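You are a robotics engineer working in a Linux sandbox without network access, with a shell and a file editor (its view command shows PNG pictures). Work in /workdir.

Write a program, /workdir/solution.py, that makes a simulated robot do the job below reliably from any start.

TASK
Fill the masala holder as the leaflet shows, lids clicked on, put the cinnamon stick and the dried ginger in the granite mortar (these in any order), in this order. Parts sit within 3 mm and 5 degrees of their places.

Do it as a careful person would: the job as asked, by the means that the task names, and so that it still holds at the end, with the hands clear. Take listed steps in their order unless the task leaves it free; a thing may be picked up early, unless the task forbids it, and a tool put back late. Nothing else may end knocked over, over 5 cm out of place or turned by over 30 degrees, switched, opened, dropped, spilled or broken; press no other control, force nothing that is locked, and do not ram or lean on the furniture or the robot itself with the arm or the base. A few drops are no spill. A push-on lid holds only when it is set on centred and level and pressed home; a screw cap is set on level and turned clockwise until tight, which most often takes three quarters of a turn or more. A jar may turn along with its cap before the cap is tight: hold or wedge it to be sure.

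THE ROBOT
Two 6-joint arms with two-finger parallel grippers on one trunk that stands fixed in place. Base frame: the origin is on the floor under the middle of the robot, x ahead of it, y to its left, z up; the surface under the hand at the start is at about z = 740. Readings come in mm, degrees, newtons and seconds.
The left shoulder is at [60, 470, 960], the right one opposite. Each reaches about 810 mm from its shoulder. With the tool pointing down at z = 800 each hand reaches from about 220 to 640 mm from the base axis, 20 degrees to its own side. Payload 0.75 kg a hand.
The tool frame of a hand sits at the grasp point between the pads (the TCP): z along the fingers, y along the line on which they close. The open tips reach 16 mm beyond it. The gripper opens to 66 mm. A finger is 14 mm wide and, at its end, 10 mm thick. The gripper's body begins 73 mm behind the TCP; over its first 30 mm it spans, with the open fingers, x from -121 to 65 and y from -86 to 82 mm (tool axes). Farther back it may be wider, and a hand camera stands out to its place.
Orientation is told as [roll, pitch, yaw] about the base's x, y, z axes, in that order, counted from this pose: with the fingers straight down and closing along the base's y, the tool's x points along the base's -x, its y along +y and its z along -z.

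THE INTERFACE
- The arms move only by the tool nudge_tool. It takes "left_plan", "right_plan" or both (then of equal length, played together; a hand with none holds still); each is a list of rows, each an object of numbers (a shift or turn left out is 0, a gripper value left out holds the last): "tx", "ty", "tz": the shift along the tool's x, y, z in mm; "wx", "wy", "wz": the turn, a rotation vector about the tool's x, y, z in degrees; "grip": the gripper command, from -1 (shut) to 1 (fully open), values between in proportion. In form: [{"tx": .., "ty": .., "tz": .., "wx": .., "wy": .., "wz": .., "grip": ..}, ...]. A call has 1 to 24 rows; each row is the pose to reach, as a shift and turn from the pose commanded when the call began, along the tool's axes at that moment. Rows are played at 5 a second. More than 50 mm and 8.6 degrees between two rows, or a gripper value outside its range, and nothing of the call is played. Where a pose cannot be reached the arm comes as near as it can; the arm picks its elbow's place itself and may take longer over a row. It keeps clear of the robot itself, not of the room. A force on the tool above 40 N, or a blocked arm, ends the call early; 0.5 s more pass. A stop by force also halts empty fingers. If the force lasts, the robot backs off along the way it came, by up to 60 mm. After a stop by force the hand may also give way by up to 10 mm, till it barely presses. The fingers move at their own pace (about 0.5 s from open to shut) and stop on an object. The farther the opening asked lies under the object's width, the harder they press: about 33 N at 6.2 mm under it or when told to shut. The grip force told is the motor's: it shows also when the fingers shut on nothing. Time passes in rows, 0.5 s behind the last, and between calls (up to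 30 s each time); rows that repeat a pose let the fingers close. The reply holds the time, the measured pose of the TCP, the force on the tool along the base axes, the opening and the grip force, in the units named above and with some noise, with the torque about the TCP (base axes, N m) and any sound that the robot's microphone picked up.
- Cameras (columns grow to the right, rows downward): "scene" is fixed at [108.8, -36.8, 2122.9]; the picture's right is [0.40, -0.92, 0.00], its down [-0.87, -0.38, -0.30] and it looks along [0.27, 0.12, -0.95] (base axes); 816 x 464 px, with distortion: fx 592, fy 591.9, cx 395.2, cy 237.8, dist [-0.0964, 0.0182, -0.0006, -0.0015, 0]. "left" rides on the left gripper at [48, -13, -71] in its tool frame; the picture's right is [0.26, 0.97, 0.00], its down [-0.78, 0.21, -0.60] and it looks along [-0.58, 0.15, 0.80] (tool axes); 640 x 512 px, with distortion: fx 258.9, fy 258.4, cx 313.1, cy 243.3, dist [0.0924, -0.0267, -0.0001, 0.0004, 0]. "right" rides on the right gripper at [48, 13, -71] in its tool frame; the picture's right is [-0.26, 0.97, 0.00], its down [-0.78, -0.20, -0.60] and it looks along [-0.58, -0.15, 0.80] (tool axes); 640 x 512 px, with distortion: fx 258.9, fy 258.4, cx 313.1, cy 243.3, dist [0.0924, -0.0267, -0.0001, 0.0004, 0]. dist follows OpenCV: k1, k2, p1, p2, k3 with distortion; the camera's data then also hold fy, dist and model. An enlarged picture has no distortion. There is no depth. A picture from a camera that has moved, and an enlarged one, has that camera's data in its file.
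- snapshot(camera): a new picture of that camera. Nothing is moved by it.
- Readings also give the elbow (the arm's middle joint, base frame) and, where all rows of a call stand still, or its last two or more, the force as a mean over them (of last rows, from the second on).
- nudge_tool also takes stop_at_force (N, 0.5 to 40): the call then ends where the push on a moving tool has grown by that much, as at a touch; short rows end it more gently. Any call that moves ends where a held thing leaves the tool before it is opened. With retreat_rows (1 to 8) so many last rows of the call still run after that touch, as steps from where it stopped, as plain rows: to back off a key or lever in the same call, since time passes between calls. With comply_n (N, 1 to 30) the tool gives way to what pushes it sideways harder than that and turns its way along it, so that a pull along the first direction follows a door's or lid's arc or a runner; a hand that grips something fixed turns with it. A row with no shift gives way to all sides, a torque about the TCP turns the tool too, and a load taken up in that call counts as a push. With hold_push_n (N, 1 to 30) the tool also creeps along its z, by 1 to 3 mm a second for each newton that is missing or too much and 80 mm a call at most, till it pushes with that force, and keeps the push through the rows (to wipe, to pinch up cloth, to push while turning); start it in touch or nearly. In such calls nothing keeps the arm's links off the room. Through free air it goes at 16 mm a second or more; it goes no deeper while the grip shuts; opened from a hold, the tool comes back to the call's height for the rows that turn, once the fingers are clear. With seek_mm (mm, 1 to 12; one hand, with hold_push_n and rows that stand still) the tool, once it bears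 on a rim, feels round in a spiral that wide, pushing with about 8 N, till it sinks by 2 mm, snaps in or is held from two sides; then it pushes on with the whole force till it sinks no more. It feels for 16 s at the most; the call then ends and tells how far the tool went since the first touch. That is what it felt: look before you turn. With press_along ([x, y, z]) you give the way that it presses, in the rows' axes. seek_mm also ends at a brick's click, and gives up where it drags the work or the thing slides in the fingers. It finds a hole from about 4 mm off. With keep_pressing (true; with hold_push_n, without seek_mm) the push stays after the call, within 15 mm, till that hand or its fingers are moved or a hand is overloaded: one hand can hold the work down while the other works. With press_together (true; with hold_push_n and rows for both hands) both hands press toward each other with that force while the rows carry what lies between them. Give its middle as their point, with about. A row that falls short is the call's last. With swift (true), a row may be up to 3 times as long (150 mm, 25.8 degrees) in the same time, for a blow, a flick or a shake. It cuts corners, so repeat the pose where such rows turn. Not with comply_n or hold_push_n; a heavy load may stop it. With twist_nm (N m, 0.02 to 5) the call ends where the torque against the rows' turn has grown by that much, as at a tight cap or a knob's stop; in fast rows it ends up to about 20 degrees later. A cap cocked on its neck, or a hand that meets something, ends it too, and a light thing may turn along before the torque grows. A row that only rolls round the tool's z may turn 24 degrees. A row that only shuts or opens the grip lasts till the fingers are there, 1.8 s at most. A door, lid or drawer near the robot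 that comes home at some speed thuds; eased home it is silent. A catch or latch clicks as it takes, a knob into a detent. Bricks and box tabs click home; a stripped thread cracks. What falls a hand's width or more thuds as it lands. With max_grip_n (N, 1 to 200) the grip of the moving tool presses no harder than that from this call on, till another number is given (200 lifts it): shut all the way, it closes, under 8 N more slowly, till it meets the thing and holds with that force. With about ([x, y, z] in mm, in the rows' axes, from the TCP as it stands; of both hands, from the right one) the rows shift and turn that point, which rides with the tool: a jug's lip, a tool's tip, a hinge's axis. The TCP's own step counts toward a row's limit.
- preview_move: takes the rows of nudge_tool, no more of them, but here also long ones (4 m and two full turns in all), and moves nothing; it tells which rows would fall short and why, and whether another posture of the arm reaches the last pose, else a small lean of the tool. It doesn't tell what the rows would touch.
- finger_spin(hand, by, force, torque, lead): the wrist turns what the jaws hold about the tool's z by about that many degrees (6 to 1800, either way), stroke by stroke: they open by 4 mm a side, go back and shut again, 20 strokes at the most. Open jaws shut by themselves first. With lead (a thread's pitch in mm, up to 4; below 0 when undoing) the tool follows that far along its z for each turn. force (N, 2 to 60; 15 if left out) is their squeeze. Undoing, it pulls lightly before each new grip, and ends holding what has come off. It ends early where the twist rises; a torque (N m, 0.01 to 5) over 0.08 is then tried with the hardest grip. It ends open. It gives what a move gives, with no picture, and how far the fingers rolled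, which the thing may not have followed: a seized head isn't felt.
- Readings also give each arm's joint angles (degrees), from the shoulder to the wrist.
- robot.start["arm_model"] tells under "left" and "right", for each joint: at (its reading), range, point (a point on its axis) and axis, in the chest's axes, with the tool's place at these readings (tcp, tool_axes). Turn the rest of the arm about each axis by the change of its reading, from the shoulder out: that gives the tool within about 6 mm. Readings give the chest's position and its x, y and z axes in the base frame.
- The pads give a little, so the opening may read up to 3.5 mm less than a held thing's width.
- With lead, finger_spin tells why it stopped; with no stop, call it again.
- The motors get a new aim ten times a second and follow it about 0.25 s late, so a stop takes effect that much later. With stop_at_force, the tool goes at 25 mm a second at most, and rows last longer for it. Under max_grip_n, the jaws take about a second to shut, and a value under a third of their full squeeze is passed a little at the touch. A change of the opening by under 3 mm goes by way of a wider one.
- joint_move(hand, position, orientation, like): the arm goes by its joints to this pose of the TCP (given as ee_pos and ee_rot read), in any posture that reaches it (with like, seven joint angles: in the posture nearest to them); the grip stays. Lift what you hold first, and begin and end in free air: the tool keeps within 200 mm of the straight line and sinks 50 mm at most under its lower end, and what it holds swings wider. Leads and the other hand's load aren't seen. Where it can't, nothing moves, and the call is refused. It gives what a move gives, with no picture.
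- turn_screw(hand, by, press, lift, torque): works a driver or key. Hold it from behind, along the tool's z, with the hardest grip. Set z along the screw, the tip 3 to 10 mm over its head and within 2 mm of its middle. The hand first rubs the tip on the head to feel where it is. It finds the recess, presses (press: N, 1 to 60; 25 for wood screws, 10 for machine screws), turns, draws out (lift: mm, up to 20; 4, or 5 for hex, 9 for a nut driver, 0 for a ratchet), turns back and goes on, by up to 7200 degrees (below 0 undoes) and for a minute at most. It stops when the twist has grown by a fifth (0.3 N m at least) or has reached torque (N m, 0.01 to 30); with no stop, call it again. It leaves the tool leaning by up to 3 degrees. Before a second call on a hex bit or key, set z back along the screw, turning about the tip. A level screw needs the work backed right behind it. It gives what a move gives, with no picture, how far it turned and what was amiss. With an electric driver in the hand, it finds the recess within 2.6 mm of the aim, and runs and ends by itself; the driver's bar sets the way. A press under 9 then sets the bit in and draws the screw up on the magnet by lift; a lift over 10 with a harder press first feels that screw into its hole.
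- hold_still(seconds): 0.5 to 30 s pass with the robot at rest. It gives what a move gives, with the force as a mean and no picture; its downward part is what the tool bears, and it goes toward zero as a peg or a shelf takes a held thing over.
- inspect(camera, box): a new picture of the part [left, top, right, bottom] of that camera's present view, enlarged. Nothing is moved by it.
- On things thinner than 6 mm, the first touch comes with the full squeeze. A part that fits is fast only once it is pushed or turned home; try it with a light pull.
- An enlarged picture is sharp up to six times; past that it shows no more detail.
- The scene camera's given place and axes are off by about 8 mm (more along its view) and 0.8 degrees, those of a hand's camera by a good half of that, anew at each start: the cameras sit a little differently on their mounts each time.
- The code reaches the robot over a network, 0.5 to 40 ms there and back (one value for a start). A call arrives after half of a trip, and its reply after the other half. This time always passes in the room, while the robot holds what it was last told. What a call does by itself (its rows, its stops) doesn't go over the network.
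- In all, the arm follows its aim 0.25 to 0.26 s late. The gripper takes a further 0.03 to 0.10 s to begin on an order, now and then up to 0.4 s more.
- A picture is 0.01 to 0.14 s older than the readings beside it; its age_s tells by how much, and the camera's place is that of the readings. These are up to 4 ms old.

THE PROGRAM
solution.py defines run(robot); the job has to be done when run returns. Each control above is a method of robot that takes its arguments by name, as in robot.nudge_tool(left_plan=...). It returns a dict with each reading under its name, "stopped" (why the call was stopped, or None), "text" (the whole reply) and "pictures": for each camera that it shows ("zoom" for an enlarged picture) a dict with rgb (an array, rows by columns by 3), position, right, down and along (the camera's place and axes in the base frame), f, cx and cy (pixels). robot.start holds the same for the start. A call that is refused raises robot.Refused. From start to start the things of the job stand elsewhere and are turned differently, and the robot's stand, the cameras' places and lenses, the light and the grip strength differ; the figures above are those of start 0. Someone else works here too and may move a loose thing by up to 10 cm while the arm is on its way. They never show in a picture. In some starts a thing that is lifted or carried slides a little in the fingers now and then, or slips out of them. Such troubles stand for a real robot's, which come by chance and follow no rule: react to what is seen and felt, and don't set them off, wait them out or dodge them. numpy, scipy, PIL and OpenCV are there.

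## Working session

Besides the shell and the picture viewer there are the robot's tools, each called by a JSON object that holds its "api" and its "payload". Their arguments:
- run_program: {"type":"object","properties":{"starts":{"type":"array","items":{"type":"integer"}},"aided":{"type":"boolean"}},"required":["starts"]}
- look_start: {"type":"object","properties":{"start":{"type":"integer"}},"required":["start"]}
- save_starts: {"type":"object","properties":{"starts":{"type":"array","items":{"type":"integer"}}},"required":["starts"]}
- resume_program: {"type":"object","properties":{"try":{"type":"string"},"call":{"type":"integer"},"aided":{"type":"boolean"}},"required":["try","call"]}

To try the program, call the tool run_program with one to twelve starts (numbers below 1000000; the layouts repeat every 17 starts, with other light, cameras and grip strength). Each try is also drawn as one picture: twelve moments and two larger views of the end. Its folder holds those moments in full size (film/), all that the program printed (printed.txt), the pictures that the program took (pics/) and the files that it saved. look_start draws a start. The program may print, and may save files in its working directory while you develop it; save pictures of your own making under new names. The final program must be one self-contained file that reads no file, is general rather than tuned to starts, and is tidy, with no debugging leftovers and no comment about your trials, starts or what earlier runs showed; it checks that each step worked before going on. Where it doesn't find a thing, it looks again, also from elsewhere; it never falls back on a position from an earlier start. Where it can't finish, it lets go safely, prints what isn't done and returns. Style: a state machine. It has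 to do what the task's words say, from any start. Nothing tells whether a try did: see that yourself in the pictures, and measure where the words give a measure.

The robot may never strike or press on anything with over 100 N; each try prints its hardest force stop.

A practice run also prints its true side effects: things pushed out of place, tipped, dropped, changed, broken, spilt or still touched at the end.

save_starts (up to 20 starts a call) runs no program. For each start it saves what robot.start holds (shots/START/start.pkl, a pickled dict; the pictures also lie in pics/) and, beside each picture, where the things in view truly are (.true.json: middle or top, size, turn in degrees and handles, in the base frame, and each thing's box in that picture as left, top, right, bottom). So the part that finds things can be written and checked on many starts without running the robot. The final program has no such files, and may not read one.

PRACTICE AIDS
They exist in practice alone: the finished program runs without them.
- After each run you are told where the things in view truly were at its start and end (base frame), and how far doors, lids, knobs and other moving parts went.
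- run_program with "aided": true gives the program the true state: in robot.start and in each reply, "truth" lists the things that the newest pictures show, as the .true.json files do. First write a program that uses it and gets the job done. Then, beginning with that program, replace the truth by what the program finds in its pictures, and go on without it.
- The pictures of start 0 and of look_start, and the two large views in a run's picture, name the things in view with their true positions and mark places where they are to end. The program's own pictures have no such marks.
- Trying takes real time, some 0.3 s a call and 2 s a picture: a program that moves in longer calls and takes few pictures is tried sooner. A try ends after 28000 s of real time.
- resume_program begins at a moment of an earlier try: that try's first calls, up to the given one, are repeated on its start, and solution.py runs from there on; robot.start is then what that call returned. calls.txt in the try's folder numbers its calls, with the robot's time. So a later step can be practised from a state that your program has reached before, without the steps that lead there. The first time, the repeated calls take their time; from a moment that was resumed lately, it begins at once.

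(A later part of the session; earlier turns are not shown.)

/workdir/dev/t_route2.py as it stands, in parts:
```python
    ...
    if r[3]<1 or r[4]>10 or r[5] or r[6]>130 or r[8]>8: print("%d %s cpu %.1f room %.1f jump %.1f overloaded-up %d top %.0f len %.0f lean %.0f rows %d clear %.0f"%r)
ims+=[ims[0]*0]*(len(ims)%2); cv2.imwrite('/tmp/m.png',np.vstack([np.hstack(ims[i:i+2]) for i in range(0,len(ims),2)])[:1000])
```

{"api": "run_program", "payload": {"starts": [1105,1106,1107,1108,1112,1113,1115,1116,1118,1119,1120,1121]}}

```text
start 1105: the program ran to its end; ended at 895 s after 599 calls; force stops 0; side effects: none; picture: runs/036_start1105/film.png
truly, at the start (base frame, mm): teak masala holder middle [499.0, 66.0, 756.0], turned -90.0 degrees; clove tin middle [389.0, 362.0, 772.0], turned -88.0 degrees; pepper tin middle [567.0, 404.0, 772.0], turned -119.0 degrees; tea leaf tin middle [318.0, 58.0, 772.0], turned -107.0 degrees; granite mortar middle [452.0, -243.0, 773.0], turned 107.0 degrees; granite pestle middle [571.0, -214.0, 760.0], turned -90.0 degrees; wooden scoop middle [321.0, -157.0, 755.0], turned -95.0 degrees; steel tin lid middle [654.0, 162.0, 753.0], turned 120.0 degrees; steel tin lid middle [444.0, 501.0, 751.0], turned -99.0 degrees; steel tin lid middle [652.0, 403.0, 753.0], turned 110.0 degrees; steel tin lid middle [558.0, 564.0, 747.0], turned -8.0 degrees; cinnamon stick middle [584.0, 295.0, 754.0], turned 70.0 degrees; dried ginger middle [335.0, 166.0, 754.0], turned -42.0 degrees; cream work board middle [484.0, 66.0, 745.0], turned -90.0 degrees
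truly, at the end (base frame, mm): teak masala holder middle [497.0, 67.0, 756.0], turned -90.0 degrees; clove tin middle [564.0, 188.0, 780.0], turned -101.0 degrees; cardamom tin middle [563.0, 108.0, 780.0], turned 72.0 degrees; pepper tin middle [563.0, 29.0, 780.0], turned -84.0 degrees; tea leaf tin middle [563.0, -53.0, 780.0], turned -110.0 degrees; granite mortar middle [452.0, 153.0, 781.0], turned 132.0 degrees; granite pestle middle [475.0, -7.0, 768.0], turned -90.0 degrees; wooden scoop middle [422.0, -7.0, 763.0], turned -90.0 degrees; steel tin lid middle [563.0, -53.0, 803.0], turned 108.0 degrees; steel tin lid middle [564.0, 188.0, 803.0], turned -152.0 degrees; steel tin lid middle [563.0, 29.0, 803.0], turned 74.0 degrees; steel tin lid middle [563.0, 108.0, 803.0], turned -56.0 degrees; cinnamon stick middle [453.0, 154.0, 779.0], turned -37.0 degrees; dried ginger middle [455.0, 155.0, 795.0], turned -39.0 degrees
Setback: the pepper tin is not where it was
Setback: stopped in row 18 (right hand): the held thing left the tool; the commanded pose is now the measured one

start 1106: the program ran to its end; ended at 988 s after 581 calls; force stops 0; side effects: none; picture: runs/036_start1106/film.png
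truly, at the start (base frame, mm): teak masala holder middle [497.0, -32.0, 756.0], turned -90.0 degrees; clove tin middle [356.0, 126.0, 772.0], turned 179.0 degrees; cardamom tin middle [346.0, 354.0, 772.0], turned -101.0 degrees; pepper tin middle [449.0, 235.0, 772.0], turned -141.0 degrees; tea leaf tin middle [645.0, 370.0, 772.0], turned -52.0 degrees; granite mortar middle [458.0, -310.0, 773.0], turned -16.0 degrees; granite pestle middle [570.0, -312.0, 760.0], turned -90.0 degrees; wooden scoop middle [325.0, -292.0, 755.0], turned 118.0 degrees; steel tin lid middle [539.0, 358.0, 753.0], turned 80.0 degrees; steel tin lid middle [721.0, 291.0, 747.0], turned -3.0 degrees; steel tin lid middle [685.0, 120.0, 751.0], turned -29.0 degrees; steel tin lid middle [455.0, 375.0, 753.0], turned -97.0 degrees; cinnamon stick middle [309.0, 268.0, 754.0], turned -96.0 degrees; dried ginger middle [322.0, -185.0, 754.0], turned -2.0 degrees; cream work board middle [482.0, -32.0, 745.0], turned -90.0 degrees
truly, at the end (base frame, mm): teak masala holder middle [497.0, -32.0, 756.0], turned -90.0 degrees; clove tin middle [562.0, 89.0, 780.0], turned 162.0 degrees; cardamom tin middle [562.0, 9.0, 780.0], turned -22.0 degrees; pepper tin middle [561.0, -72.0, 780.0], turned 135.0 degrees; tea leaf tin middle [563.0, -151.0, 780.0], turned -124.0 degrees; granite mortar middle [451.0, 53.0, 781.0], turned -12.0 degrees; granite pestle middle [474.0, -105.0, 768.0], turned -90.0 degrees; wooden scoop middle [422.0, -106.0, 763.0], turned -90.0 degrees; steel tin lid middle [562.0, 89.0, 803.0], turned 55.0 degrees; steel tin lid middle [563.0, -151.0, 803.0], turned -65.0 degrees; steel tin lid middle [562.0, 9.0, 803.0], turned -71.0 degrees; steel tin lid middle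 [561.0, -72.0, 803.0], turned -126.0 degrees; cinnamon stick middle [462.0, 63.0, 786.0], turned -49.0 degrees; dried ginger middle [451.0, 52.0, 779.0], turned 132.0 degrees

start 1107: the program ran to its end; ended at 832 s after 595 calls; force stops 0; side effects: none; picture: runs/036_start1107/film.png
truly, at the start (base frame, mm): teak masala holder middle [447.0, 68.0, 756.0], turned -90.0 degrees; clove tin middle [503.0, 519.0, 766.0], turned 74.0 degrees; cardamom tin middle [282.0, 269.0, 772.0], turned -125.0 degrees; pepper tin middle [358.0, 310.0, 772.0], turned 145.0 degrees; tea leaf tin middle [646.0, 408.0, 766.0], turned -73.0 degrees; granite mortar middle [426.0, -265.0, 773.0], turned -141.0 degrees; granite pestle middle [520.0, -212.0, 760.0], turned -90.0 degrees; wooden scoop middle [303.0, -249.0, 755.0], turned 33.0 degrees; steel tin lid middle [541.0, 432.0, 753.0], turned 4.0 degrees; steel tin lid middle [534.0, 286.0, 753.0], turned 97.0 degrees; steel tin lid middle [635.0, 253.0, 751.0], turned 153.0 degrees; steel tin lid middle [369.0, 479.0, 753.0], turned 40.0 degrees; cinnamon stick middle [599.0, 136.0, 754.0], turned -13.0 degrees; dried ginger middle [379.0, -147.0, 754.0], turned 128.0 degrees; cream work board middle [432.0, 68.0, 745.0], turned -90.0 degrees
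truly, at the end (base frame, mm): teak masala holder middle [447.0, 68.0, 756.0], turned -90.0 degrees; clove tin middle [513.0, 188.0, 780.0], turned 46.0 degrees; cardamom tin middle [513.0, 109.0, 780.0], turned -150.0 degrees; pepper tin middle [512.0, 28.0, 780.0], turned -149.0 degrees; tea leaf tin middle [514.0, -52.0, 780.0], turned -85.0 degrees; granite mortar middle [402.0, 152.0, 781.0], turned 1.0 degrees; granite pestle middle [427.0, -8.0, 768.0], turned -90.0 degrees; wooden scoop middle [374.0, -5.0, 763.0], turned -90.0 degrees; steel tin lid middle [512.0, 28.0, 803.0], turned -26.0 degrees; steel tin lid middle [513.0, 188.0, 803.0], turned 137.0 degrees; steel tin lid middle [514.0, -52.0, 803.0], turned 114.0 degrees; steel tin lid middle [513.0, 109.0, 803.0], turned -1.0 degrees; cinnamon stick middle [402.0, 151.0, 779.0], turned -43.0 degrees; dried ginger middle [399.0, 152.0, 795.0], turned 137.0 degrees

start 1108: the program ran to its end; ended at 820 s after 594 calls; force stops 0; side effects: none; picture: runs/036_start1108/film.png
truly, at the start (base frame, mm): teak masala holder middle [497.0, 18.0, 756.0], turned -90.0 degrees; clove tin middle [371.0, 235.0, 772.0], turned 60.0 degrees; cardamom tin middle [333.0, 70.0, 772.0], turned 66.0 degrees; pepper tin middle [360.0, 386.0, 772.0], turned -15.0 degrees; tea leaf tin middle [355.0, 155.0, 772.0], turned -95.0 degrees; granite mortar middle [477.0, -334.0, 773.0], turned -130.0 degrees; granite pestle middle [570.0, -262.0, 760.0], turned -90.0 degrees; wooden scoop middle [328.0, -285.0, 755.0], turned -68.0 degrees; steel tin lid middle [724.0, 267.0, 747.0], turned -129.0 degrees; steel tin lid middle [519.0, 447.0, 752.0], turned -17.0 degrees; steel tin lid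 middle [682.0, 92.0, 751.0], turned 22.0 degrees; steel tin lid middle [562.0, 257.0, 753.0], turned 125.0 degrees; cinnamon stick middle [382.0, 312.0, 754.0], turned -164.0 degrees; dried ginger middle [306.0, 272.0, 754.0], turned -140.0 degrees; cream work board middle [482.0, 18.0, 745.0], turned -90.0 degrees
truly, at the end (base frame, mm): teak masala holder middle [496.0, 18.0, 756.0], turned -90.0 degrees; clove tin middle [562.0, 139.0, 780.0], turned 74.0 degrees; cardamom tin middle [562.0, 59.0, 780.0], turned 112.0 degrees; pepper tin middle [562.0, -21.0, 780.0], turned 56.0 degrees; tea leaf tin middle [563.0, -102.0, 780.0], turned -103.0 degrees; granite mortar middle [449.0, 103.0, 781.0], turned -169.0 degrees; granite pestle middle [476.0, -57.0, 768.0], turned -90.0 degrees; wooden scoop middle [424.0, -55.0, 763.0], turned -90.0 degrees; steel tin lid middle [562.0, -21.0, 803.0], turned -156.0 degrees; steel tin lid middle [563.0, -102.0, 803.0], turned -106.0 degrees; steel tin lid middle [562.0, 139.0, 803.0], turned 78.0 degrees; steel tin lid middle [562.0, 59.0, 803.0], turned 129.0 degrees; cinnamon stick middle [450.0, 104.0, 779.0], turned 135.0 degrees; dried ginger middle [449.0, 103.0, 795.0], turned 136.0 degrees

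start 1112: the program ran to its end; ended at 953 s after 666 calls; force stops 0; side effects: none; picture: runs/036_start1112/film.png
truly, at the start (base frame, mm): teak masala holder middle [485.0, -75.0, 756.0], turned -90.0 degrees; clove tin middle [638.0, 48.0, 772.0], turned 157.0 degrees; cardamom tin middle [350.0, 146.0, 772.0], turned -95.0 degrees; pepper tin middle [358.0, 324.0, 772.0], turned 14.0 degrees; tea leaf tin middle [698.0, -172.0, 766.0], turned 91.0 degrees; granite mortar middle [465.0, -342.0, 773.0], turned -178.0 degrees; granite pestle middle [557.0, -355.0, 760.0], turned -90.0 degrees; wooden scoop middle [327.0, -284.0, 755.0], turned -51.0 degrees; steel tin lid middle [479.0, 326.0, 753.0], turned 48.0 degrees; steel tin lid middle [427.0, 240.0, 753.0], turned -73.0 degrees; steel tin lid middle [655.0, 330.0, 752.0], turned 31.0 degrees; steel tin lid middle [719.0, 174.0, 747.0], turned -46.0 degrees; cinnamon stick middle [321.0, -86.0, 754.0], turned -85.0 degrees; dried ginger middle [318.0, -140.0, 754.0], turned 150.0 degrees; cream work board middle [470.0, -75.0, 745.0], turned -90.0 degrees; yellow napkin middle [825.0, -439.0, 754.0]
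truly, at the end (base frame, mm): teak masala holder middle [492.0, -122.0, 756.0], turned -90.0 degrees; clove tin middle [560.0, -3.0, 780.0], turned 160.0 degrees; cardamom tin middle [559.0, -84.0, 780.0], turned -115.0 degrees; pepper tin middle [558.0, -163.0, 780.0], turned -40.0 degrees; tea leaf tin middle [558.0, -244.0, 780.0], turned 151.0 degrees; granite mortar middle [447.0, -38.0, 781.0], turned -166.0 degrees; granite pestle middle [471.0, -199.0, 768.0], turned -90.0 degrees; wooden scoop middle [419.0, -198.0, 763.0], turned -90.0 degrees; steel tin lid middle [558.0, -163.0, 803.0], turned 6.0 degrees; steel tin lid middle [559.0, -84.0, 803.0], turned -105.0 degrees; steel tin lid middle [560.0, -3.0, 803.0], turned -2.0 degrees; steel tin lid middle [558.0, -244.0, 803.0], turned -174.0 degrees; cinnamon stick middle [446.0, -36.0, 794.0], turned -132.0 degrees; dried ginger middle [449.0, -40.0, 780.0], turned 49.0 degrees
Setback: the left hand's pictures of the holder do not agree
Setback: stopped in row 18 (left hand): the held thing left the tool; the commanded pose is now the measured one

start 1113: the program ran to its end; ended at 961 s after 601 calls; force stops 0; side effects: none; picture: runs/036_start1113/film.png
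truly, at the start (base frame, mm): teak masala holder middle [507.0, -44.0, 756.0], turned -90.0 degrees; clove tin middle [318.0, 127.0, 772.0], turned 178.0 degrees; cardamom tin middle [538.0, 458.0, 766.0], turned -74.0 degrees; pepper tin middle [436.0, 388.0, 770.0], turned 169.0 degrees; tea leaf tin middle [694.0, 76.0, 769.0], turned -119.0 degrees; granite mortar middle [475.0, -339.0, 773.0], turned -160.0 degrees; granite pestle middle [581.0, -324.0, 760.0], turned -90.0 degrees; wooden scoop middle [355.0, -227.0, 755.0], turned 113.0 degrees; steel tin lid middle [513.0, 289.0, 753.0], turned -9.0 degrees; steel tin lid middle [489.0, 189.0, 753.0], turned 137.0 degrees; steel tin lid middle [655.0, 331.0, 753.0], turned 54.0 degrees; steel tin lid middle [662.0, 190.0, 753.0], turned -102.0 degrees; cinnamon stick middle [377.0, 191.0, 754.0], turned -138.0 degrees; dried ginger middle [364.0, -66.0, 754.0], turned 20.0 degrees; cream work board middle [492.0, -44.0, 745.0], turned -90.0 degrees
truly, at the end (base frame, mm): teak masala holder middle [506.0, -43.0, 756.0], turned -90.0 degrees; clove tin middle [570.0, 78.0, 780.0], turned -127.0 degrees; cardamom tin middle [572.0, -1.0, 780.0], turned -27.0 degrees; pepper tin middle [571.0, -83.0, 780.0], turned 88.0 degrees; tea leaf tin middle [572.0, -162.0, 780.0], turned 145.0 degrees; granite mortar middle [460.0, 43.0, 781.0], turned -96.0 degrees; granite pestle middle [485.0, -116.0, 768.0], turned -90.0 degrees; wooden scoop middle [431.0, -117.0, 763.0], turned -90.0 degrees; steel tin lid middle [571.0, -83.0, 803.0], turned -29.0 degrees; steel tin lid middle [572.0, -162.0, 803.0], turned 153.0 degrees; steel tin lid middle [570.0, 78.0, 803.0], turned 29.0 degrees; steel tin lid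 middle [572.0, -1.0, 803.0], turned -120.0 degrees; cinnamon stick middle [467.0, 37.0, 790.0], turned 134.0 degrees; dried ginger middle [459.0, 43.0, 779.0], turned 53.0 degrees

start 1115: the program ran to its end; ended at 910 s after 585 calls; force stops 0; side effects: none; picture: runs/036_start1115/film.png
truly, at the start (base frame, mm): teak masala holder middle [553.0, -13.0, 756.0], turned -5.0 degrees; clove tin middle [562.0, 154.0, 772.0], turned 42.0 degrees; cardamom tin middle [658.0, 170.0, 772.0], turned -115.0 degrees; pepper tin middle [468.0, 263.0, 772.0], turned -168.0 degrees; tea leaf tin middle [716.0, 351.0, 766.0], turned 150.0 degrees; granite mortar middle [335.0, -270.0, 773.0], turned 170.0 degrees; granite pestle middle [570.0, -262.0, 760.0], turned -90.0 degrees; wooden scoop middle [454.0, -343.0, 755.0], turned 96.0 degrees; steel tin lid middle [335.0, 240.0, 753.0], turned 82.0 degrees; steel tin lid middle [397.0, 335.0, 753.0], turned -11.0 degrees; steel tin lid middle [643.0, 259.0, 753.0], turned -6.0 degrees; steel tin lid middle [460.0, 419.0, 753.0], turned 50.0 degrees; cinnamon stick middle [348.0, 172.0, 754.0], turned -79.0 degrees; dried ginger middle [516.0, -167.0, 754.0], turned 157.0 degrees; cream work board middle [482.0, 18.0, 745.0], turned -90.0 degrees
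truly, at the end (base frame, mm): teak masala holder middle [514.0, -26.0, 756.0], turned 3.0 degrees; clove tin middle [389.0, 34.0, 780.0], turned 32.0 degrees; cardamom tin middle [469.0, 39.0, 780.0], turned -136.0 degrees; pepper tin middle [550.0, 42.0, 780.0], turned -142.0 degrees; tea leaf tin middle [630.0, 47.0, 780.0], turned 134.0 degrees; granite mortar middle [432.0, -78.0, 781.0], turned 168.0 degrees; granite pestle middle [589.0, -42.0, 768.0], turned 3.0 degrees; wooden scoop middle [592.0, -96.0, 763.0], turned 4.0 degrees; steel tin lid middle [389.0, 34.0, 803.0], turned 89.0 degrees; steel tin lid middle [469.0, 39.0, 803.0], turned -20.0 degrees; steel tin lid middle [630.0, 47.0, 803.0], turned 9.0 degrees; steel tin lid middle [550.0, 42.0, 803.0], turned 95.0 degrees; cinnamon stick middle [431.0, -76.0, 779.0], turned -134.0 degrees; dried ginger middle [432.0, -78.0, 795.0], turned -136.0 degrees

start 1116: the program ran to its end; ended at 1142 s after 813 calls; force stops 0; side effects: none; picture: runs/036_start1116/film.png
truly, at the start (base frame, mm): teak masala holder middle [494.0, 2.0, 756.0], turned -91.0 degrees; clove tin middle [423.0, 272.0, 772.0], turned 155.0 degrees; cardamom tin middle [346.0, 218.0, 772.0], turned -18.0 degrees; pepper tin middle [522.0, 234.0, 772.0], turned 180.0 degrees; tea leaf tin middle [657.0, 154.0, 772.0], turned -131.0 degrees; granite mortar middle [323.0, -263.0, 773.0], turned -9.0 degrees; granite pestle middle [562.0, -279.0, 760.0], turned -91.0 degrees; wooden scoop middle [615.0, -290.0, 755.0], turned -93.0 degrees; steel tin lid middle [562.0, 425.0, 753.0], turned 153.0 degrees; steel tin lid middle [418.0, 429.0, 753.0], turned -7.0 degrees; steel tin lid middle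 [597.0, 249.0, 753.0], turned 94.0 degrees; steel tin lid middle [650.0, 57.0, 753.0], turned -175.0 degrees; cinnamon stick middle [312.0, 0.0, 754.0], turned -141.0 degrees; dried ginger middle [637.0, -80.0, 754.0], turned 21.0 degrees; cream work board middle [479.0, 2.0, 745.0], turned -91.0 degrees
truly, at the end (base frame, mm): teak masala holder middle [490.0, 2.0, 756.0], turned -92.0 degrees; clove tin middle [559.0, 120.0, 780.0], turned 147.0 degrees; cardamom tin middle [557.0, 41.0, 780.0], turned -95.0 degrees; pepper tin middle [555.0, -40.0, 780.0], turned 81.0 degrees; tea leaf tin middle [554.0, -120.0, 780.0], turned -74.0 degrees; granite mortar middle [448.0, 89.0, 781.0], turned -85.0 degrees; granite pestle middle [468.0, -70.0, 768.0], turned -92.0 degrees; wooden scoop middle [414.0, -69.0, 763.0], turned -92.0 degrees; steel tin lid middle [554.0, -120.0, 803.0], turned 64.0 degrees; steel tin lid middle [559.0, 120.0, 803.0], turned -94.0 degrees; steel tin lid middle [557.0, 41.0, 803.0], turned 90.0 degrees; steel tin lid middle [555.0, -40.0, 803.0], turned -132.0 degrees; cinnamon stick middle [447.0, 87.0, 779.0], turned -44.0 degrees; dried ginger middle [446.0, 87.0, 795.0], turned 136.0 degrees
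Setback: the fingers do not get down beside the pestle
Setback: stopped in row 3 (right hand): the held thing left the tool; the commanded pose is now the measured one
Setback: stopped in row 24 (right hand): the held thing left the tool; the commanded pose is now the measured one

start 1118: the program ran to its end; ended at 769 s after 594 calls; force stops 0; side effects: none; picture: runs/036_start1118/film.png
truly, at the start (base frame, mm): teak masala holder middle [509.0, 77.0, 756.0], turned -96.0 degrees; clove tin middle [410.0, 407.0, 772.0], turned -20.0 degrees; cardamom tin middle [614.0, 387.0, 772.0], turned -79.0 degrees; pepper tin middle [307.0, 424.0, 772.0], turned -133.0 degrees; tea leaf tin middle [696.0, 117.0, 766.0], turned 90.0 degrees; granite mortar middle [461.0, -234.0, 773.0], turned 116.0 degrees; granite pestle middle [570.0, -212.0, 760.0], turned -90.0 degrees; wooden scoop middle [363.0, -210.0, 755.0], turned 90.0 degrees; steel tin lid middle [544.0, 490.0, 753.0], turned 46.0 degrees; steel tin lid middle [684.0, 249.0, 751.0], turned 48.0 degrees; steel tin lid middle [541.0, 329.0, 753.0], turned 168.0 degrees; steel tin lid middle [699.0, 415.0, 747.0], turned -125.0 degrees; cinnamon stick middle [335.0, 64.0, 754.0], turned 40.0 degrees; dried ginger middle [324.0, 195.0, 754.0], turned 64.0 degrees; cream work board middle [482.0, 68.0, 745.0], turned -90.0 degrees
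truly, at the end (base frame, mm): teak masala holder middle [507.0, 81.0, 756.0], turned -97.0 degrees; clove tin middle [587.0, 192.0, 780.0], turned -49.0 degrees; cardamom tin middle [578.0, 112.0, 780.0], turned -106.0 degrees; pepper tin middle [567.0, 34.0, 780.0], turned -76.0 degrees; tea leaf tin middle [558.0, -45.0, 780.0], turned 71.0 degrees; granite mortar middle [472.0, 170.0, 781.0], turned -144.0 degrees; granite pestle middle [475.0, 7.0, 768.0], turned -97.0 degrees; wooden scoop middle [423.0, 14.0, 763.0], turned -97.0 degrees; steel tin lid middle [558.0, -45.0, 803.0], turned -81.0 degrees; steel tin lid middle [587.0, 192.0, 803.0], turned 37.0 degrees; steel tin lid middle [578.0, 112.0, 803.0], turned 149.0 degrees; steel tin lid middle [567.0, 34.0, 803.0], turned -160.0 degrees; cinnamon stick middle [472.0, 170.0, 779.0], turned 143.0 degrees; dried ginger middle [469.0, 170.0, 795.0], turned 143.0 degrees

start 1119: the program ran to its end; ended at 929 s after 773 calls; force stops 0; side effects: none; picture: runs/036_start1119/film.png
truly, at the start (base frame, mm): teak masala holder middle [533.0, -159.0, 756.0], turned -88.0 degrees; clove tin middle [566.0, 112.0, 772.0], turned -17.0 degrees; cardamom tin middle [442.0, 79.0, 772.0], turned -46.0 degrees; pepper tin middle [356.0, 202.0, 772.0], turned 15.0 degrees; tea leaf tin middle [395.0, 275.0, 772.0], turned -159.0 degrees; granite mortar middle [481.0, -453.0, 773.0], turned 169.0 degrees; granite pestle middle [567.0, -401.0, 760.0], turned -91.0 degrees; wooden scoop middle [353.0, -443.0, 755.0], turned -150.0 degrees; steel tin lid middle [327.0, 34.0, 753.0], turned -92.0 degrees; steel tin lid middle [485.0, 315.0, 751.0], turned 19.0 degrees; steel tin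 lid middle [599.0, 188.0, 753.0], turned -123.0 degrees; steel tin lid middle [597.0, 296.0, 753.0], turned 51.0 degrees; cinnamon stick middle [315.0, -43.0, 754.0], turned 63.0 degrees; dried ginger middle [333.0, -273.0, 754.0], turned 56.0 degrees; cream work board middle [485.0, -119.0, 745.0], turned -91.0 degrees
truly, at the end (base frame, mm): teak masala holder middle [531.0, -160.0, 756.0], turned -88.0 degrees; clove tin middle [592.0, -39.0, 780.0], turned -74.0 degrees; cardamom tin middle [596.0, -119.0, 780.0], turned -68.0 degrees; pepper tin middle [597.0, -198.0, 780.0], turned -5.0 degrees; tea leaf tin middle [600.0, -278.0, 780.0], turned 114.0 degrees; granite mortar middle [484.0, -77.0, 781.0], turned 169.0 degrees; granite pestle middle [511.0, -234.0, 768.0], turned -88.0 degrees; wooden scoop middle [460.0, -236.0, 763.0], turned -88.0 degrees; steel tin lid middle [592.0, -39.0, 803.0], turned -135.0 degrees; steel tin lid middle [596.0, -119.0, 803.0], turned -70.0 degrees; steel tin lid middle [600.0, -278.0, 803.0], turned 154.0 degrees; steel tin lid middle [597.0, -198.0, 803.0], turned -24.0 degrees; cinnamon stick middle [491.0, -88.0, 783.0], turned 35.0 degrees; dried ginger middle [481.0, -75.0, 779.0], turned 38.0 degrees

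start 1120: the program ran to its end; ended at 1006 s after 711 calls; force stops 0; side effects: none; picture: runs/036_start1120/film.png
truly, at the start (base frame, mm): teak masala holder middle [447.0, -32.0, 756.0], turned -90.0 degrees; clove tin middle [280.0, 130.0, 772.0], turned -56.0 degrees; cardamom tin middle [594.0, 93.0, 772.0], turned -94.0 degrees; pepper tin middle [414.0, 396.0, 771.0], turned 88.0 degrees; tea leaf tin middle [507.0, 401.0, 770.0], turned 101.0 degrees; granite mortar middle [410.0, -395.0, 773.0], turned 38.0 degrees; granite pestle middle [520.0, -312.0, 760.0], turned -90.0 degrees; wooden scoop middle [318.0, -243.0, 755.0], turned 175.0 degrees; steel tin lid middle [653.0, 184.0, 747.0], turned -114.0 degrees; steel tin lid middle [496.0, 318.0, 753.0], turned -87.0 degrees; steel tin lid middle [304.0, 353.0, 753.0], turned -100.0 degrees; steel tin lid middle [588.0, 301.0, 753.0], turned -87.0 degrees; cinnamon stick middle [601.0, -43.0, 754.0], turned 11.0 degrees; dried ginger middle [299.0, -182.0, 754.0], turned -126.0 degrees; cream work board middle [432.0, -32.0, 745.0], turned -90.0 degrees
truly, at the end (base frame, mm): teak masala holder middle [448.0, -32.0, 756.0], turned -90.0 degrees; clove tin middle [514.0, 89.0, 780.0], turned -69.0 degrees; cardamom tin middle [513.0, 9.0, 780.0], turned -105.0 degrees; pepper tin middle [515.0, -73.0, 780.0], turned 49.0 degrees; tea leaf tin middle [515.0, -152.0, 780.0], turned -13.0 degrees; granite mortar middle [400.0, 52.0, 781.0], turned -23.0 degrees; granite pestle middle [426.0, -107.0, 768.0], turned 92.0 degrees; wooden scoop middle [375.0, -107.0, 763.0], turned -90.0 degrees; steel tin lid middle [515.0, -73.0, 803.0], turned -116.0 degrees;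 steel tin lid middle [514.0, 89.0, 803.0], turned -108.0 degrees; steel tin lid middle [515.0, -152.0, 803.0], turned -170.0 degrees; steel tin lid middle [513.0, 9.0, 803.0], turned -105.0 degrees; cinnamon stick middle [401.0, 53.0, 779.0], turned 129.0 degrees; dried ginger middle [404.0, 51.0, 795.0], turned -52.0 degrees
Setback: stopped in row 4 (right hand): the held thing left the tool; the commanded pose is now the measured one

start 1121: the program ran to its end; ended at 891 s after 609 calls; force stops 0; side effects: none; picture: runs/036_start1121/film.png
truly, at the start (base frame, mm): teak masala holder middle [447.0, 68.0, 756.0], turned -90.0 degrees; clove tin middle [359.0, 501.0, 770.0], turned -83.0 degrees; cardamom tin middle [408.0, 381.0, 772.0], turned -63.0 degrees; pepper tin middle [262.0, 453.0, 772.0], turned -104.0 degrees; tea leaf tin middle [263.0, 244.0, 772.0], turned -52.0 degrees; granite mortar middle [402.0, -177.0, 773.0], turned 90.0 degrees; granite pestle middle [520.0, -212.0, 760.0], turned -90.0 degrees; wooden scoop middle [601.0, -99.0, 755.0], turned 77.0 degrees; steel tin lid middle [430.0, 458.0, 753.0], turned 0.0 degrees; steel tin lid middle [674.0, 168.0, 747.0], turned 1.0 degrees; steel tin lid middle [602.0, 268.0, 753.0], turned -156.0 degrees; steel tin lid middle [570.0, 461.0, 753.0], turned -83.0 degrees; cinnamon stick middle [586.0, 155.0, 754.0], turned -90.0 degrees; dried ginger middle [282.0, 133.0, 754.0], turned 6.0 degrees; cream work board middle [432.0, 68.0, 745.0], turned -90.0 degrees
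truly, at the end (base frame, mm): teak masala holder middle [447.0, 68.0, 756.0], turned -90.0 degrees; clove tin middle [514.0, 188.0, 780.0], turned -126.0 degrees; cardamom tin middle [514.0, 107.0, 780.0], turned -49.0 degrees; pepper tin middle [512.0, 29.0, 780.0], turned -6.0 degrees; tea leaf tin middle [514.0, -52.0, 780.0], turned 38.0 degrees; granite mortar middle [401.0, 151.0, 781.0], turned -169.0 degrees; granite pestle middle [427.0, -8.0, 768.0], turned -90.0 degrees; wooden scoop middle [373.0, -7.0, 763.0], turned -90.0 degrees; steel tin lid middle [514.0, 107.0, 803.0], turned -38.0 degrees; steel tin lid middle [514.0, -52.0, 803.0], turned -23.0 degrees; steel tin lid middle [514.0, 188.0, 803.0], turned 173.0 degrees; steel tin lid middle [512.0, 29.0, 803.0], turned -127.0 degrees; cinnamon stick middle [401.0, 152.0, 779.0], turned 136.0 degrees; dried ginger middle [402.0, 153.0, 795.0], turned -43.0 degrees
```

```bash
cd /workdir; head -3 runs/036_start1120/calls.txt | cut -c1-250; grep -n -i 'left the tool\|stopp' runs/036_start1120/calls.txt | cut -c1-200; grep -n -i 'left the tool\|stopp' runs/036_start1116/calls.txt | cut -c1-200; ls runs/036_start1120/film
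```

```text
1 1.5 s joint_move
2 3.4 s nudge_tool
3 6.7 s nudge_tool
00_0s.png
01_38s.png
02_81s.png
03_112s.png
04_179s.png
05_228s.png
06_331s.png
07_412s.png
08_520s.png
09_653s.png
10_901s.png
11_1006s.png
```

View /workdir/runs/036_start1120/film.png

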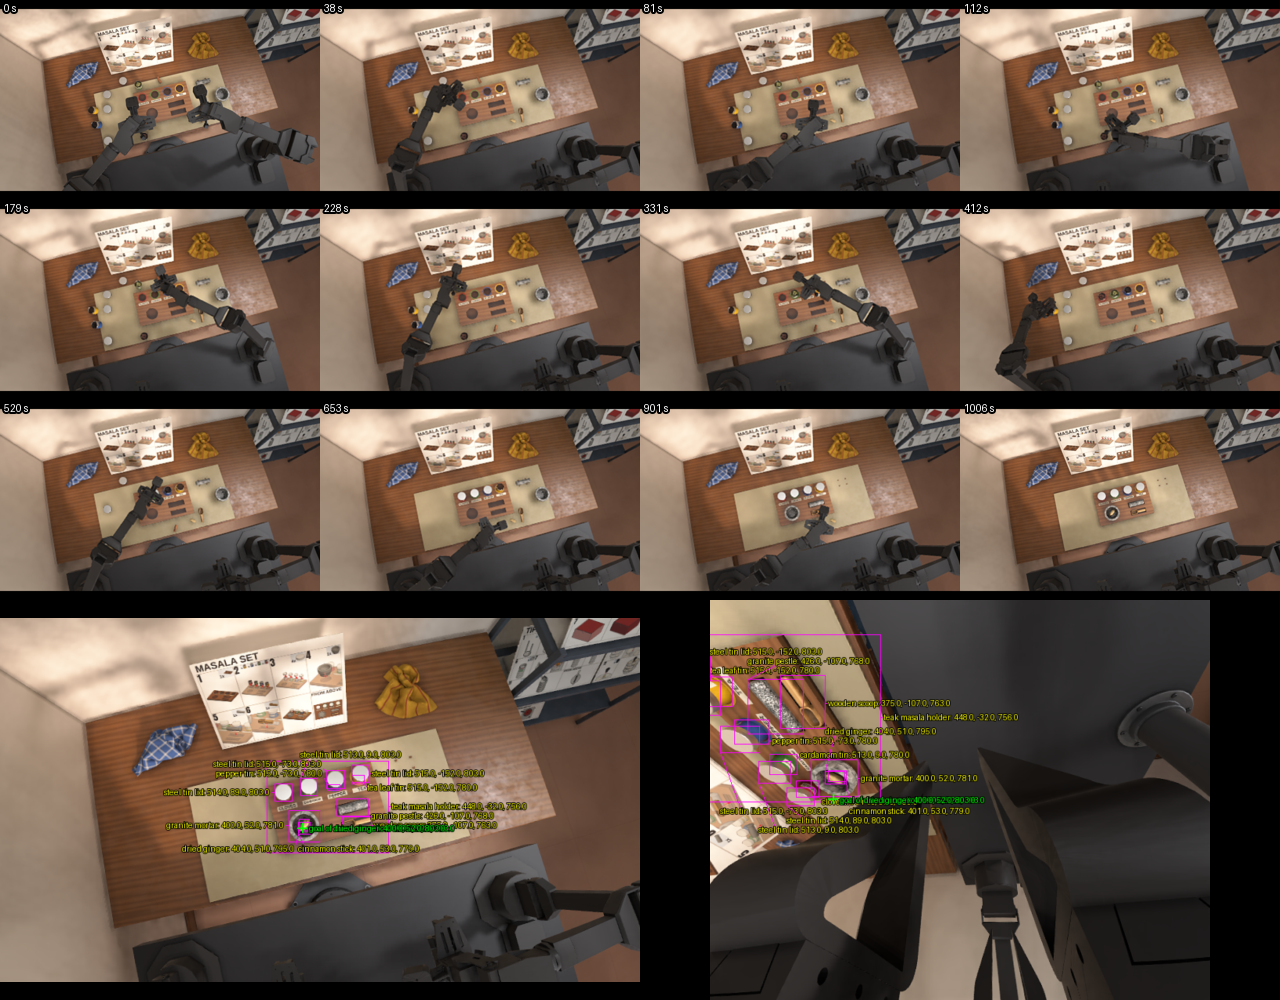

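```bash
cd /workdir; awk '$2>650 && $2<905 && ($4=="snapshot"||$4=="joint_move"){printf "%s@%s:%s ",$1,$2,substr($4,1,1)} END{print ""}' runs/036_start1120/calls.txt; ls runs/036_start1120/pics | grep -v zoom | grep png | tail -42 | tr '\n' ' '; cat runs/036_start1120/pics/$(ls runs/036_start1120/pics | grep right.json | tail -1) | head -c 600; cat dev/surv.py | head -30; cat dev/x_resume.py; cat src/45_sight.py
```

```text
443@669.8:s 445@671.7:s 451@683.1:s 467@699.5:s 483@714.2:s 485@715.5:s 492@733.8:s 504@747.1:s 519@759.9:s 521@761.6:s 527@772.7:s 534@781.6:s 536@785.8:s 538@787.8:s 548@800.4:j 563@812.3:s 565@814.4:s 572@832.9:s 583@845.3:s 599@861.5:s 601@863.5:s 607@876.1:s 617@887.2:s 632@901.1:s 634@903.0:s 
380_left.png 382_left.png 391_left.png 401_left.png 417_left.png 419_left.png 425_left.png 439_left.png 455_left.png 457_left.png 463_left.png 483_right.png 485_right.png 491_right.png 508_right.png 524_right.png 526_right.png 534_right.png 546_right.png 561_right.png 563_right.png 570_right.png 577_right.png 579_right.png 581_right.png 607_right.png 609_right.png 616_right.png 627_right.png 644_right.png 646_right.png 652_right.png 662_right.png 678_left.png 680_left.png 687_left.png 707_right.png 709_right.png 714_right.png 733_left.png 735_left.png 741_left.png {"position": [261.8, -51.4, 862.3], "right": [-0.9373, 0.3433, 0.0595], "down": [0.3115, 0.7492, 0.5846], "along": [0.1561, 0.5665, -0.8092], "f": 258.9, "cx": 313.1, "cy": 243.3, "fy": 258.4, "dist": [0.0924, -0.0267, -0.0001, 0.0004, 0], "model": "radial", "age_s": 0.033}"""top views of a run's surveys"""
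import build
from sol import *
from u import *
import glob,os,json
def pic_of(f):
    j=json.load(open(f[:-4]+'.json')); j['rgb']=cv2.imread(f)[:,:,::-1].copy(); return Picture.of(j)
def surveys(d):
    files=sorted(glob.glob(d+'/pics/*zoom*.png'),key=lambda f:int(os.path.basename(f).split('_')[0]))
    groups=[]; last=-5
    for f in files:
        c=int(os.path.basename(f).split('_')[0])
        if c!=last+1: groups.append([])
        groups[-1].append(f); last=c
    n=len(groups[0]); out=[]
    for g in groups: out+=[g[i:i+n] for i in range(0,len(g),n)]
    return out
def call_of(g): return int(os.path.basename(g[0]).split('_')[0])
def top_from(g): return stitch([pic_of(f) for f in g])
def mark(im,top,pts,col):
    for u,v in top.project(pts): cv2.circle(im,(int(u*16),int(v*16)),12,col,-1,cv2.LINE_AA,4)


def run(robot):
    start = robot.start
    start['pictures'] = {c: robot.snapshot(camera=c)['pictures'][c] for c in ('scene', 'left', 'right')}
    snap_count(3)
    job = Job(robot)
    job.done = [s for s in SEATS if any(w in s.title for w in DONE)]
    job.run()
DONE = []


# ---------------------------------------------------------------- what a hand's camera sees


class Sight:
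    """One picture from a hand's camera, in which the holder and the things can be located."""

    def __init__(self, arm, things, held=None):
        self.picture = arm.picture()
        self.tool, self.opening = arm.tool, arm.opening
        self.things = [thing for thing in things if apart(thing.pose, self.tool) < 260]
        self.held = held
        keep(what='sight', picture=(self.picture.focal, self.picture.centre, self.picture.camera, self.picture.distortion), tool=self.tool, opening=self.opening, hand=arm.hand, joints=arm.joints, things=[(t.name, t.pose.copy()) for t in self.things], held=held and (held.name, held.pose.copy()), number=snap_count())  #DEV

    def solids(self, without=None):
        solids = [(thing.kind.shape, thing.pose) for thing in self.things if thing is not without]
        if self.held is not None and self.held is not without:
            solids.append((self.held.kind.shape, self.tool @ self.held.pose))
        return solids + [(Fingers(self.opening), self.tool)]

    def fingertips(self):
        """The point between the fingertips in the camera's frame, or None."""
        ranges = [np.arange(-14, 15, 2)] * 3 + [[0]] * 3
        fit = search_outline(self.picture, Fingers(self.opening).outline().moved, self.tool, self.tool, spread(6, 0.45),
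                             ranges, 4, 4)
        note('    fingers', as_step(inverse(self.tool) @ fit.pose) / spread(1, 1), 'support %.2f %d' % (fit.support, fit.count))  #DEV
        return apply(inverse(self.picture.camera) @ fit.pose, FINGERTIPS) if fit.support > 0.75 else None

    def holder(self, guess, sigma, reach=0, swing=0):
        """Fit the holder; with a reach (mm) and a swing (degrees) it is first searched for that widely."""
        eye = self.picture.camera[:3, 3]
        edge = HOLDER_EDGE.moved(guess)
        near = HOLDER_OUTLINE.moved(guess) + edge[((eye - edge.points) * edge.across).sum(1) > 10]
        near = near[np.linalg.norm(near.points - eye, axis=1) < 6 * (eye[2] - HOLDER_TOP)]
        visible = unhidden(near, eye, self.solids()).moved(inverse(guess))
        frame = pose(guess[:3, 3])
        if not reach:
            return fit_outline(self.picture, visible.moved, guess, frame, sigma)
        shifts = np.arange(-reach, reach + 1, 3 + reach // 30)
        ranges = [shifts, shifts, np.linspace(-0.4, 0.4, 1 + 2 * (reach // 15)) * reach * (reach >= 15), [0], [0],
                  np.arange(-swing, swing + 0.1, 2) * DEG]
        return search_outline(self.picture, visible.moved, guess, frame, sigma, ranges, 4, 4)

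    def thing(self, thing, guess, sigma, reach=0):
        """Fit a thing that lies about; with a reach (mm) it is first searched for that widely."""
        picture = self.picture.halved() if thing.kind.close_up else self.picture
        outline_at = outliner(thing.kind.near, picture, self.solids(thing))
        frame = pose(apply(guess, UP * thing.kind.pivot))
        if not reach:
            return fit_outline(picture, outline_at, guess, frame, sigma)
        shifts = np.arange(-reach, reach + 0.1, 1.5)
        heights = [-8, 0, 8] if sigma[2] > 4 else [0]
        turns = [np.arange(-4, 5) * each / 2 if each > 10 * DEG else [-each, 0, each] if each > 2 * DEG else [0]
                 for each in sigma[3:]]
        ranges = [shifts, shifts, heights, *turns]
        return search_outline(picture, outline_at, guess, frame, sigma, ranges, 3, len(heights) + 2)

    def in_hand(self, point):
        """Fit the held thing, which can slide between the pads and turn about the held point; in the tool's frame."""
        picture = self.picture.halved()
        outline_at = outliner(self.held.kind.near, picture, self.solids(self.held)[-1:])
        frame, guess = self.tool @ pose(apply(self.held.pose, point)), self.tool @ self.held.pose
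        sigma = spread((1.5, 0.8, 1.5), (1.2, 2.5, 1))
        best = fit_outline(picture, outline_at, guess, frame, sigma, reaches=(4, 3, 2, 2))
        for reach, swing in ((7.5, 12), (24, 68)):
            sigma = spread((reach / 2, 1, reach / 2), (1.5, 0.6 * swing, 1))
            shifts = np.arange(-reach, reach + 0.1, 1.5)
            ranges = [shifts, [0], shifts, [0], np.arange(-swing, swing + 1, 4) * DEG, [0]]
            fit = search_outline(picture, outline_at, guess, frame, sigma, ranges)
            clearer = fit.strength * fit.visible > 1.25 * best.strength * best.visible
            if clearer and fit.count > 40 and fit.support > 0.6:
                note('      wider', reach, '%.2f %d from %.2f %d' % (fit.support, fit.count, best.support, best.count))  #DEV
                best = fit
        best.pose = inverse(self.tool) @ best.pose
        return best


LOOKOUT = np.array([260.0, 240.0, 1260.0])
ABOVE_FINGERS = [[left, 0, left + 220, 160] for left in (0, 210, 420)]


def lookouts(arm):
    """Tool poses from which the hand's camera, always at one high point, sees the work area strip by strip."""
    for pitch in (31, 52, 72):
        rotation = turn((-12 * DEG * arm.side, 0, 0)) @ rot_y(-pitch * DEG) @ rot_z(np.pi) @ LOOKING_DOWN
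        yield pose(LOOKOUT * (1, arm.side, 1), rotation) @ inverse(arm.model.mount)


def viewpoints(arm, terrain):
    """Tool poses from which the hand's camera sees the holder; each differs most from those before it."""
    holder, poses = terrain.world.holder[:3, 3], []
    toward = unit((holder - shoulder(arm.hand)) * [1, 1, 0])
    bearing = np.arctan2(toward[1], toward[0])
    choices = (-40, 0, 40), (-5, 10, 25), (-75, -35, 0, 35, 75), (175, 230, 290)
    for azimuth, tilt, roll, distance in itertools.product(*choices):
        camera = pose(rotation=aimed(bearing + azimuth * DEG, tilt * DEG, roll * DEG)) @ arm.model.mount
        camera[:3, 3] = holder - 35 * toward - distance * camera[:3, 2]
        tool = camera @ inverse(arm.model.mount)
        easy = camera[2, 2] < -0.55 and strain(arm, tool) < 2.5
        if easy and terrain.hand_clearance(tool, finger_points(WIDE_OPEN)) > 45:
            poses.append(tool)
    poses.sort(key=lambda tool: strain(arm, tool))
    joints = np.array([arm.model.rough_joints(tool) for tool in poses])
    gaps = np.full(len(poses), np.inf)
    for _ in poses:
        index = gaps.argmax()
        yield poses[index]
        gaps = np.minimum(gaps, np.linalg.norm((joints - joints[index]) * [2, 1.5, 1, 1, 1, 0.7], axis=1))
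```

```bash
cd /workdir; cat > dev/pp.py <<'E'
"""pp.py run ncols width name.. : plain pictures side by side"""
import sys,glob,cv2,numpy as np
d='/workdir/runs/'+sys.argv[1]; n=int(sys.argv[2]); w=int(sys.argv[3]); ims=[]
for c in sys.argv[4:]:
    im=cv2.imread(glob.glob(f'{d}/pics/{int(c):03d}_*.png')[0])[:400]; im=cv2.resize(im,(w,w*400//640),interpolation=cv2.INTER_AREA)
    cv2.putText(im,c,(4,16),0,0.55,(0,255,255),2); ims.append(im)
while len(ims)%n: ims.append(ims[0]*0)
cv2.imwrite('/tmp/m.png',np.vstack([np.hstack(ims[i:i+n]) for i in range(0,len(ims),n)]))
E
./py dev/pp.py 036_start1120 3 520 561 563 570 577 579 581 607 609 616 627 644 646; sed -n '519,585p' runs/036_start1120/calls.txt | awk '{printf "%s@%s:%s ",$1,$2,substr($4,1,2)}'
```

```text
519@759.9:sn 520@761.6:nu 521@761.6:sn 522@763.3:nu 523@764.2:nu 524@765.3:nu 525@771.7:nu 526@772.7:nu 527@772.7:sn 528@775.5:nu 529@776.6:nu 530@777.7:nu 531@778.7:nu 532@779.8:nu 533@781.5:nu 534@781.6:sn 535@785.8:nu 536@785.8:sn 537@787.8:nu 538@787.8:sn 539@788.7:nu 540@791.5:nu 541@792.4:nu 542@793.3:nu 543@794.4:nu 544@796.0:nu 545@796.9:nu 546@798.0:nu 547@799.6:nu 548@800.4:jo 549@804.6:nu 550@804.7:in 551@804.7:in 552@804.7:in 553@804.8:in 554@804.8:in 555@804.8:in 556@804.8:in 557@804.9:in 558@804.9:in 559@804.9:in 560@805.0:in 561@805.0:in 562@812.3:nu 563@812.3:sn 564@814.4:nu 565@814.4:sn 566@816.0:nu 567@816.9:nu 568@818.0:nu 569@825.4:nu 570@830.8:nu 571@832.9:nu 572@832.9:sn 573@836.2:nu 574@836.9:nu 575@838.0:nu 576@839.3:nu 577@840.1:nu 578@840.8:nu 579@841.5:nu 580@842.4:nu 581@843.5:nu 582@845.3:nu 583@845.3:sn 584@851.5:nu 585@854.6:nu 
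```

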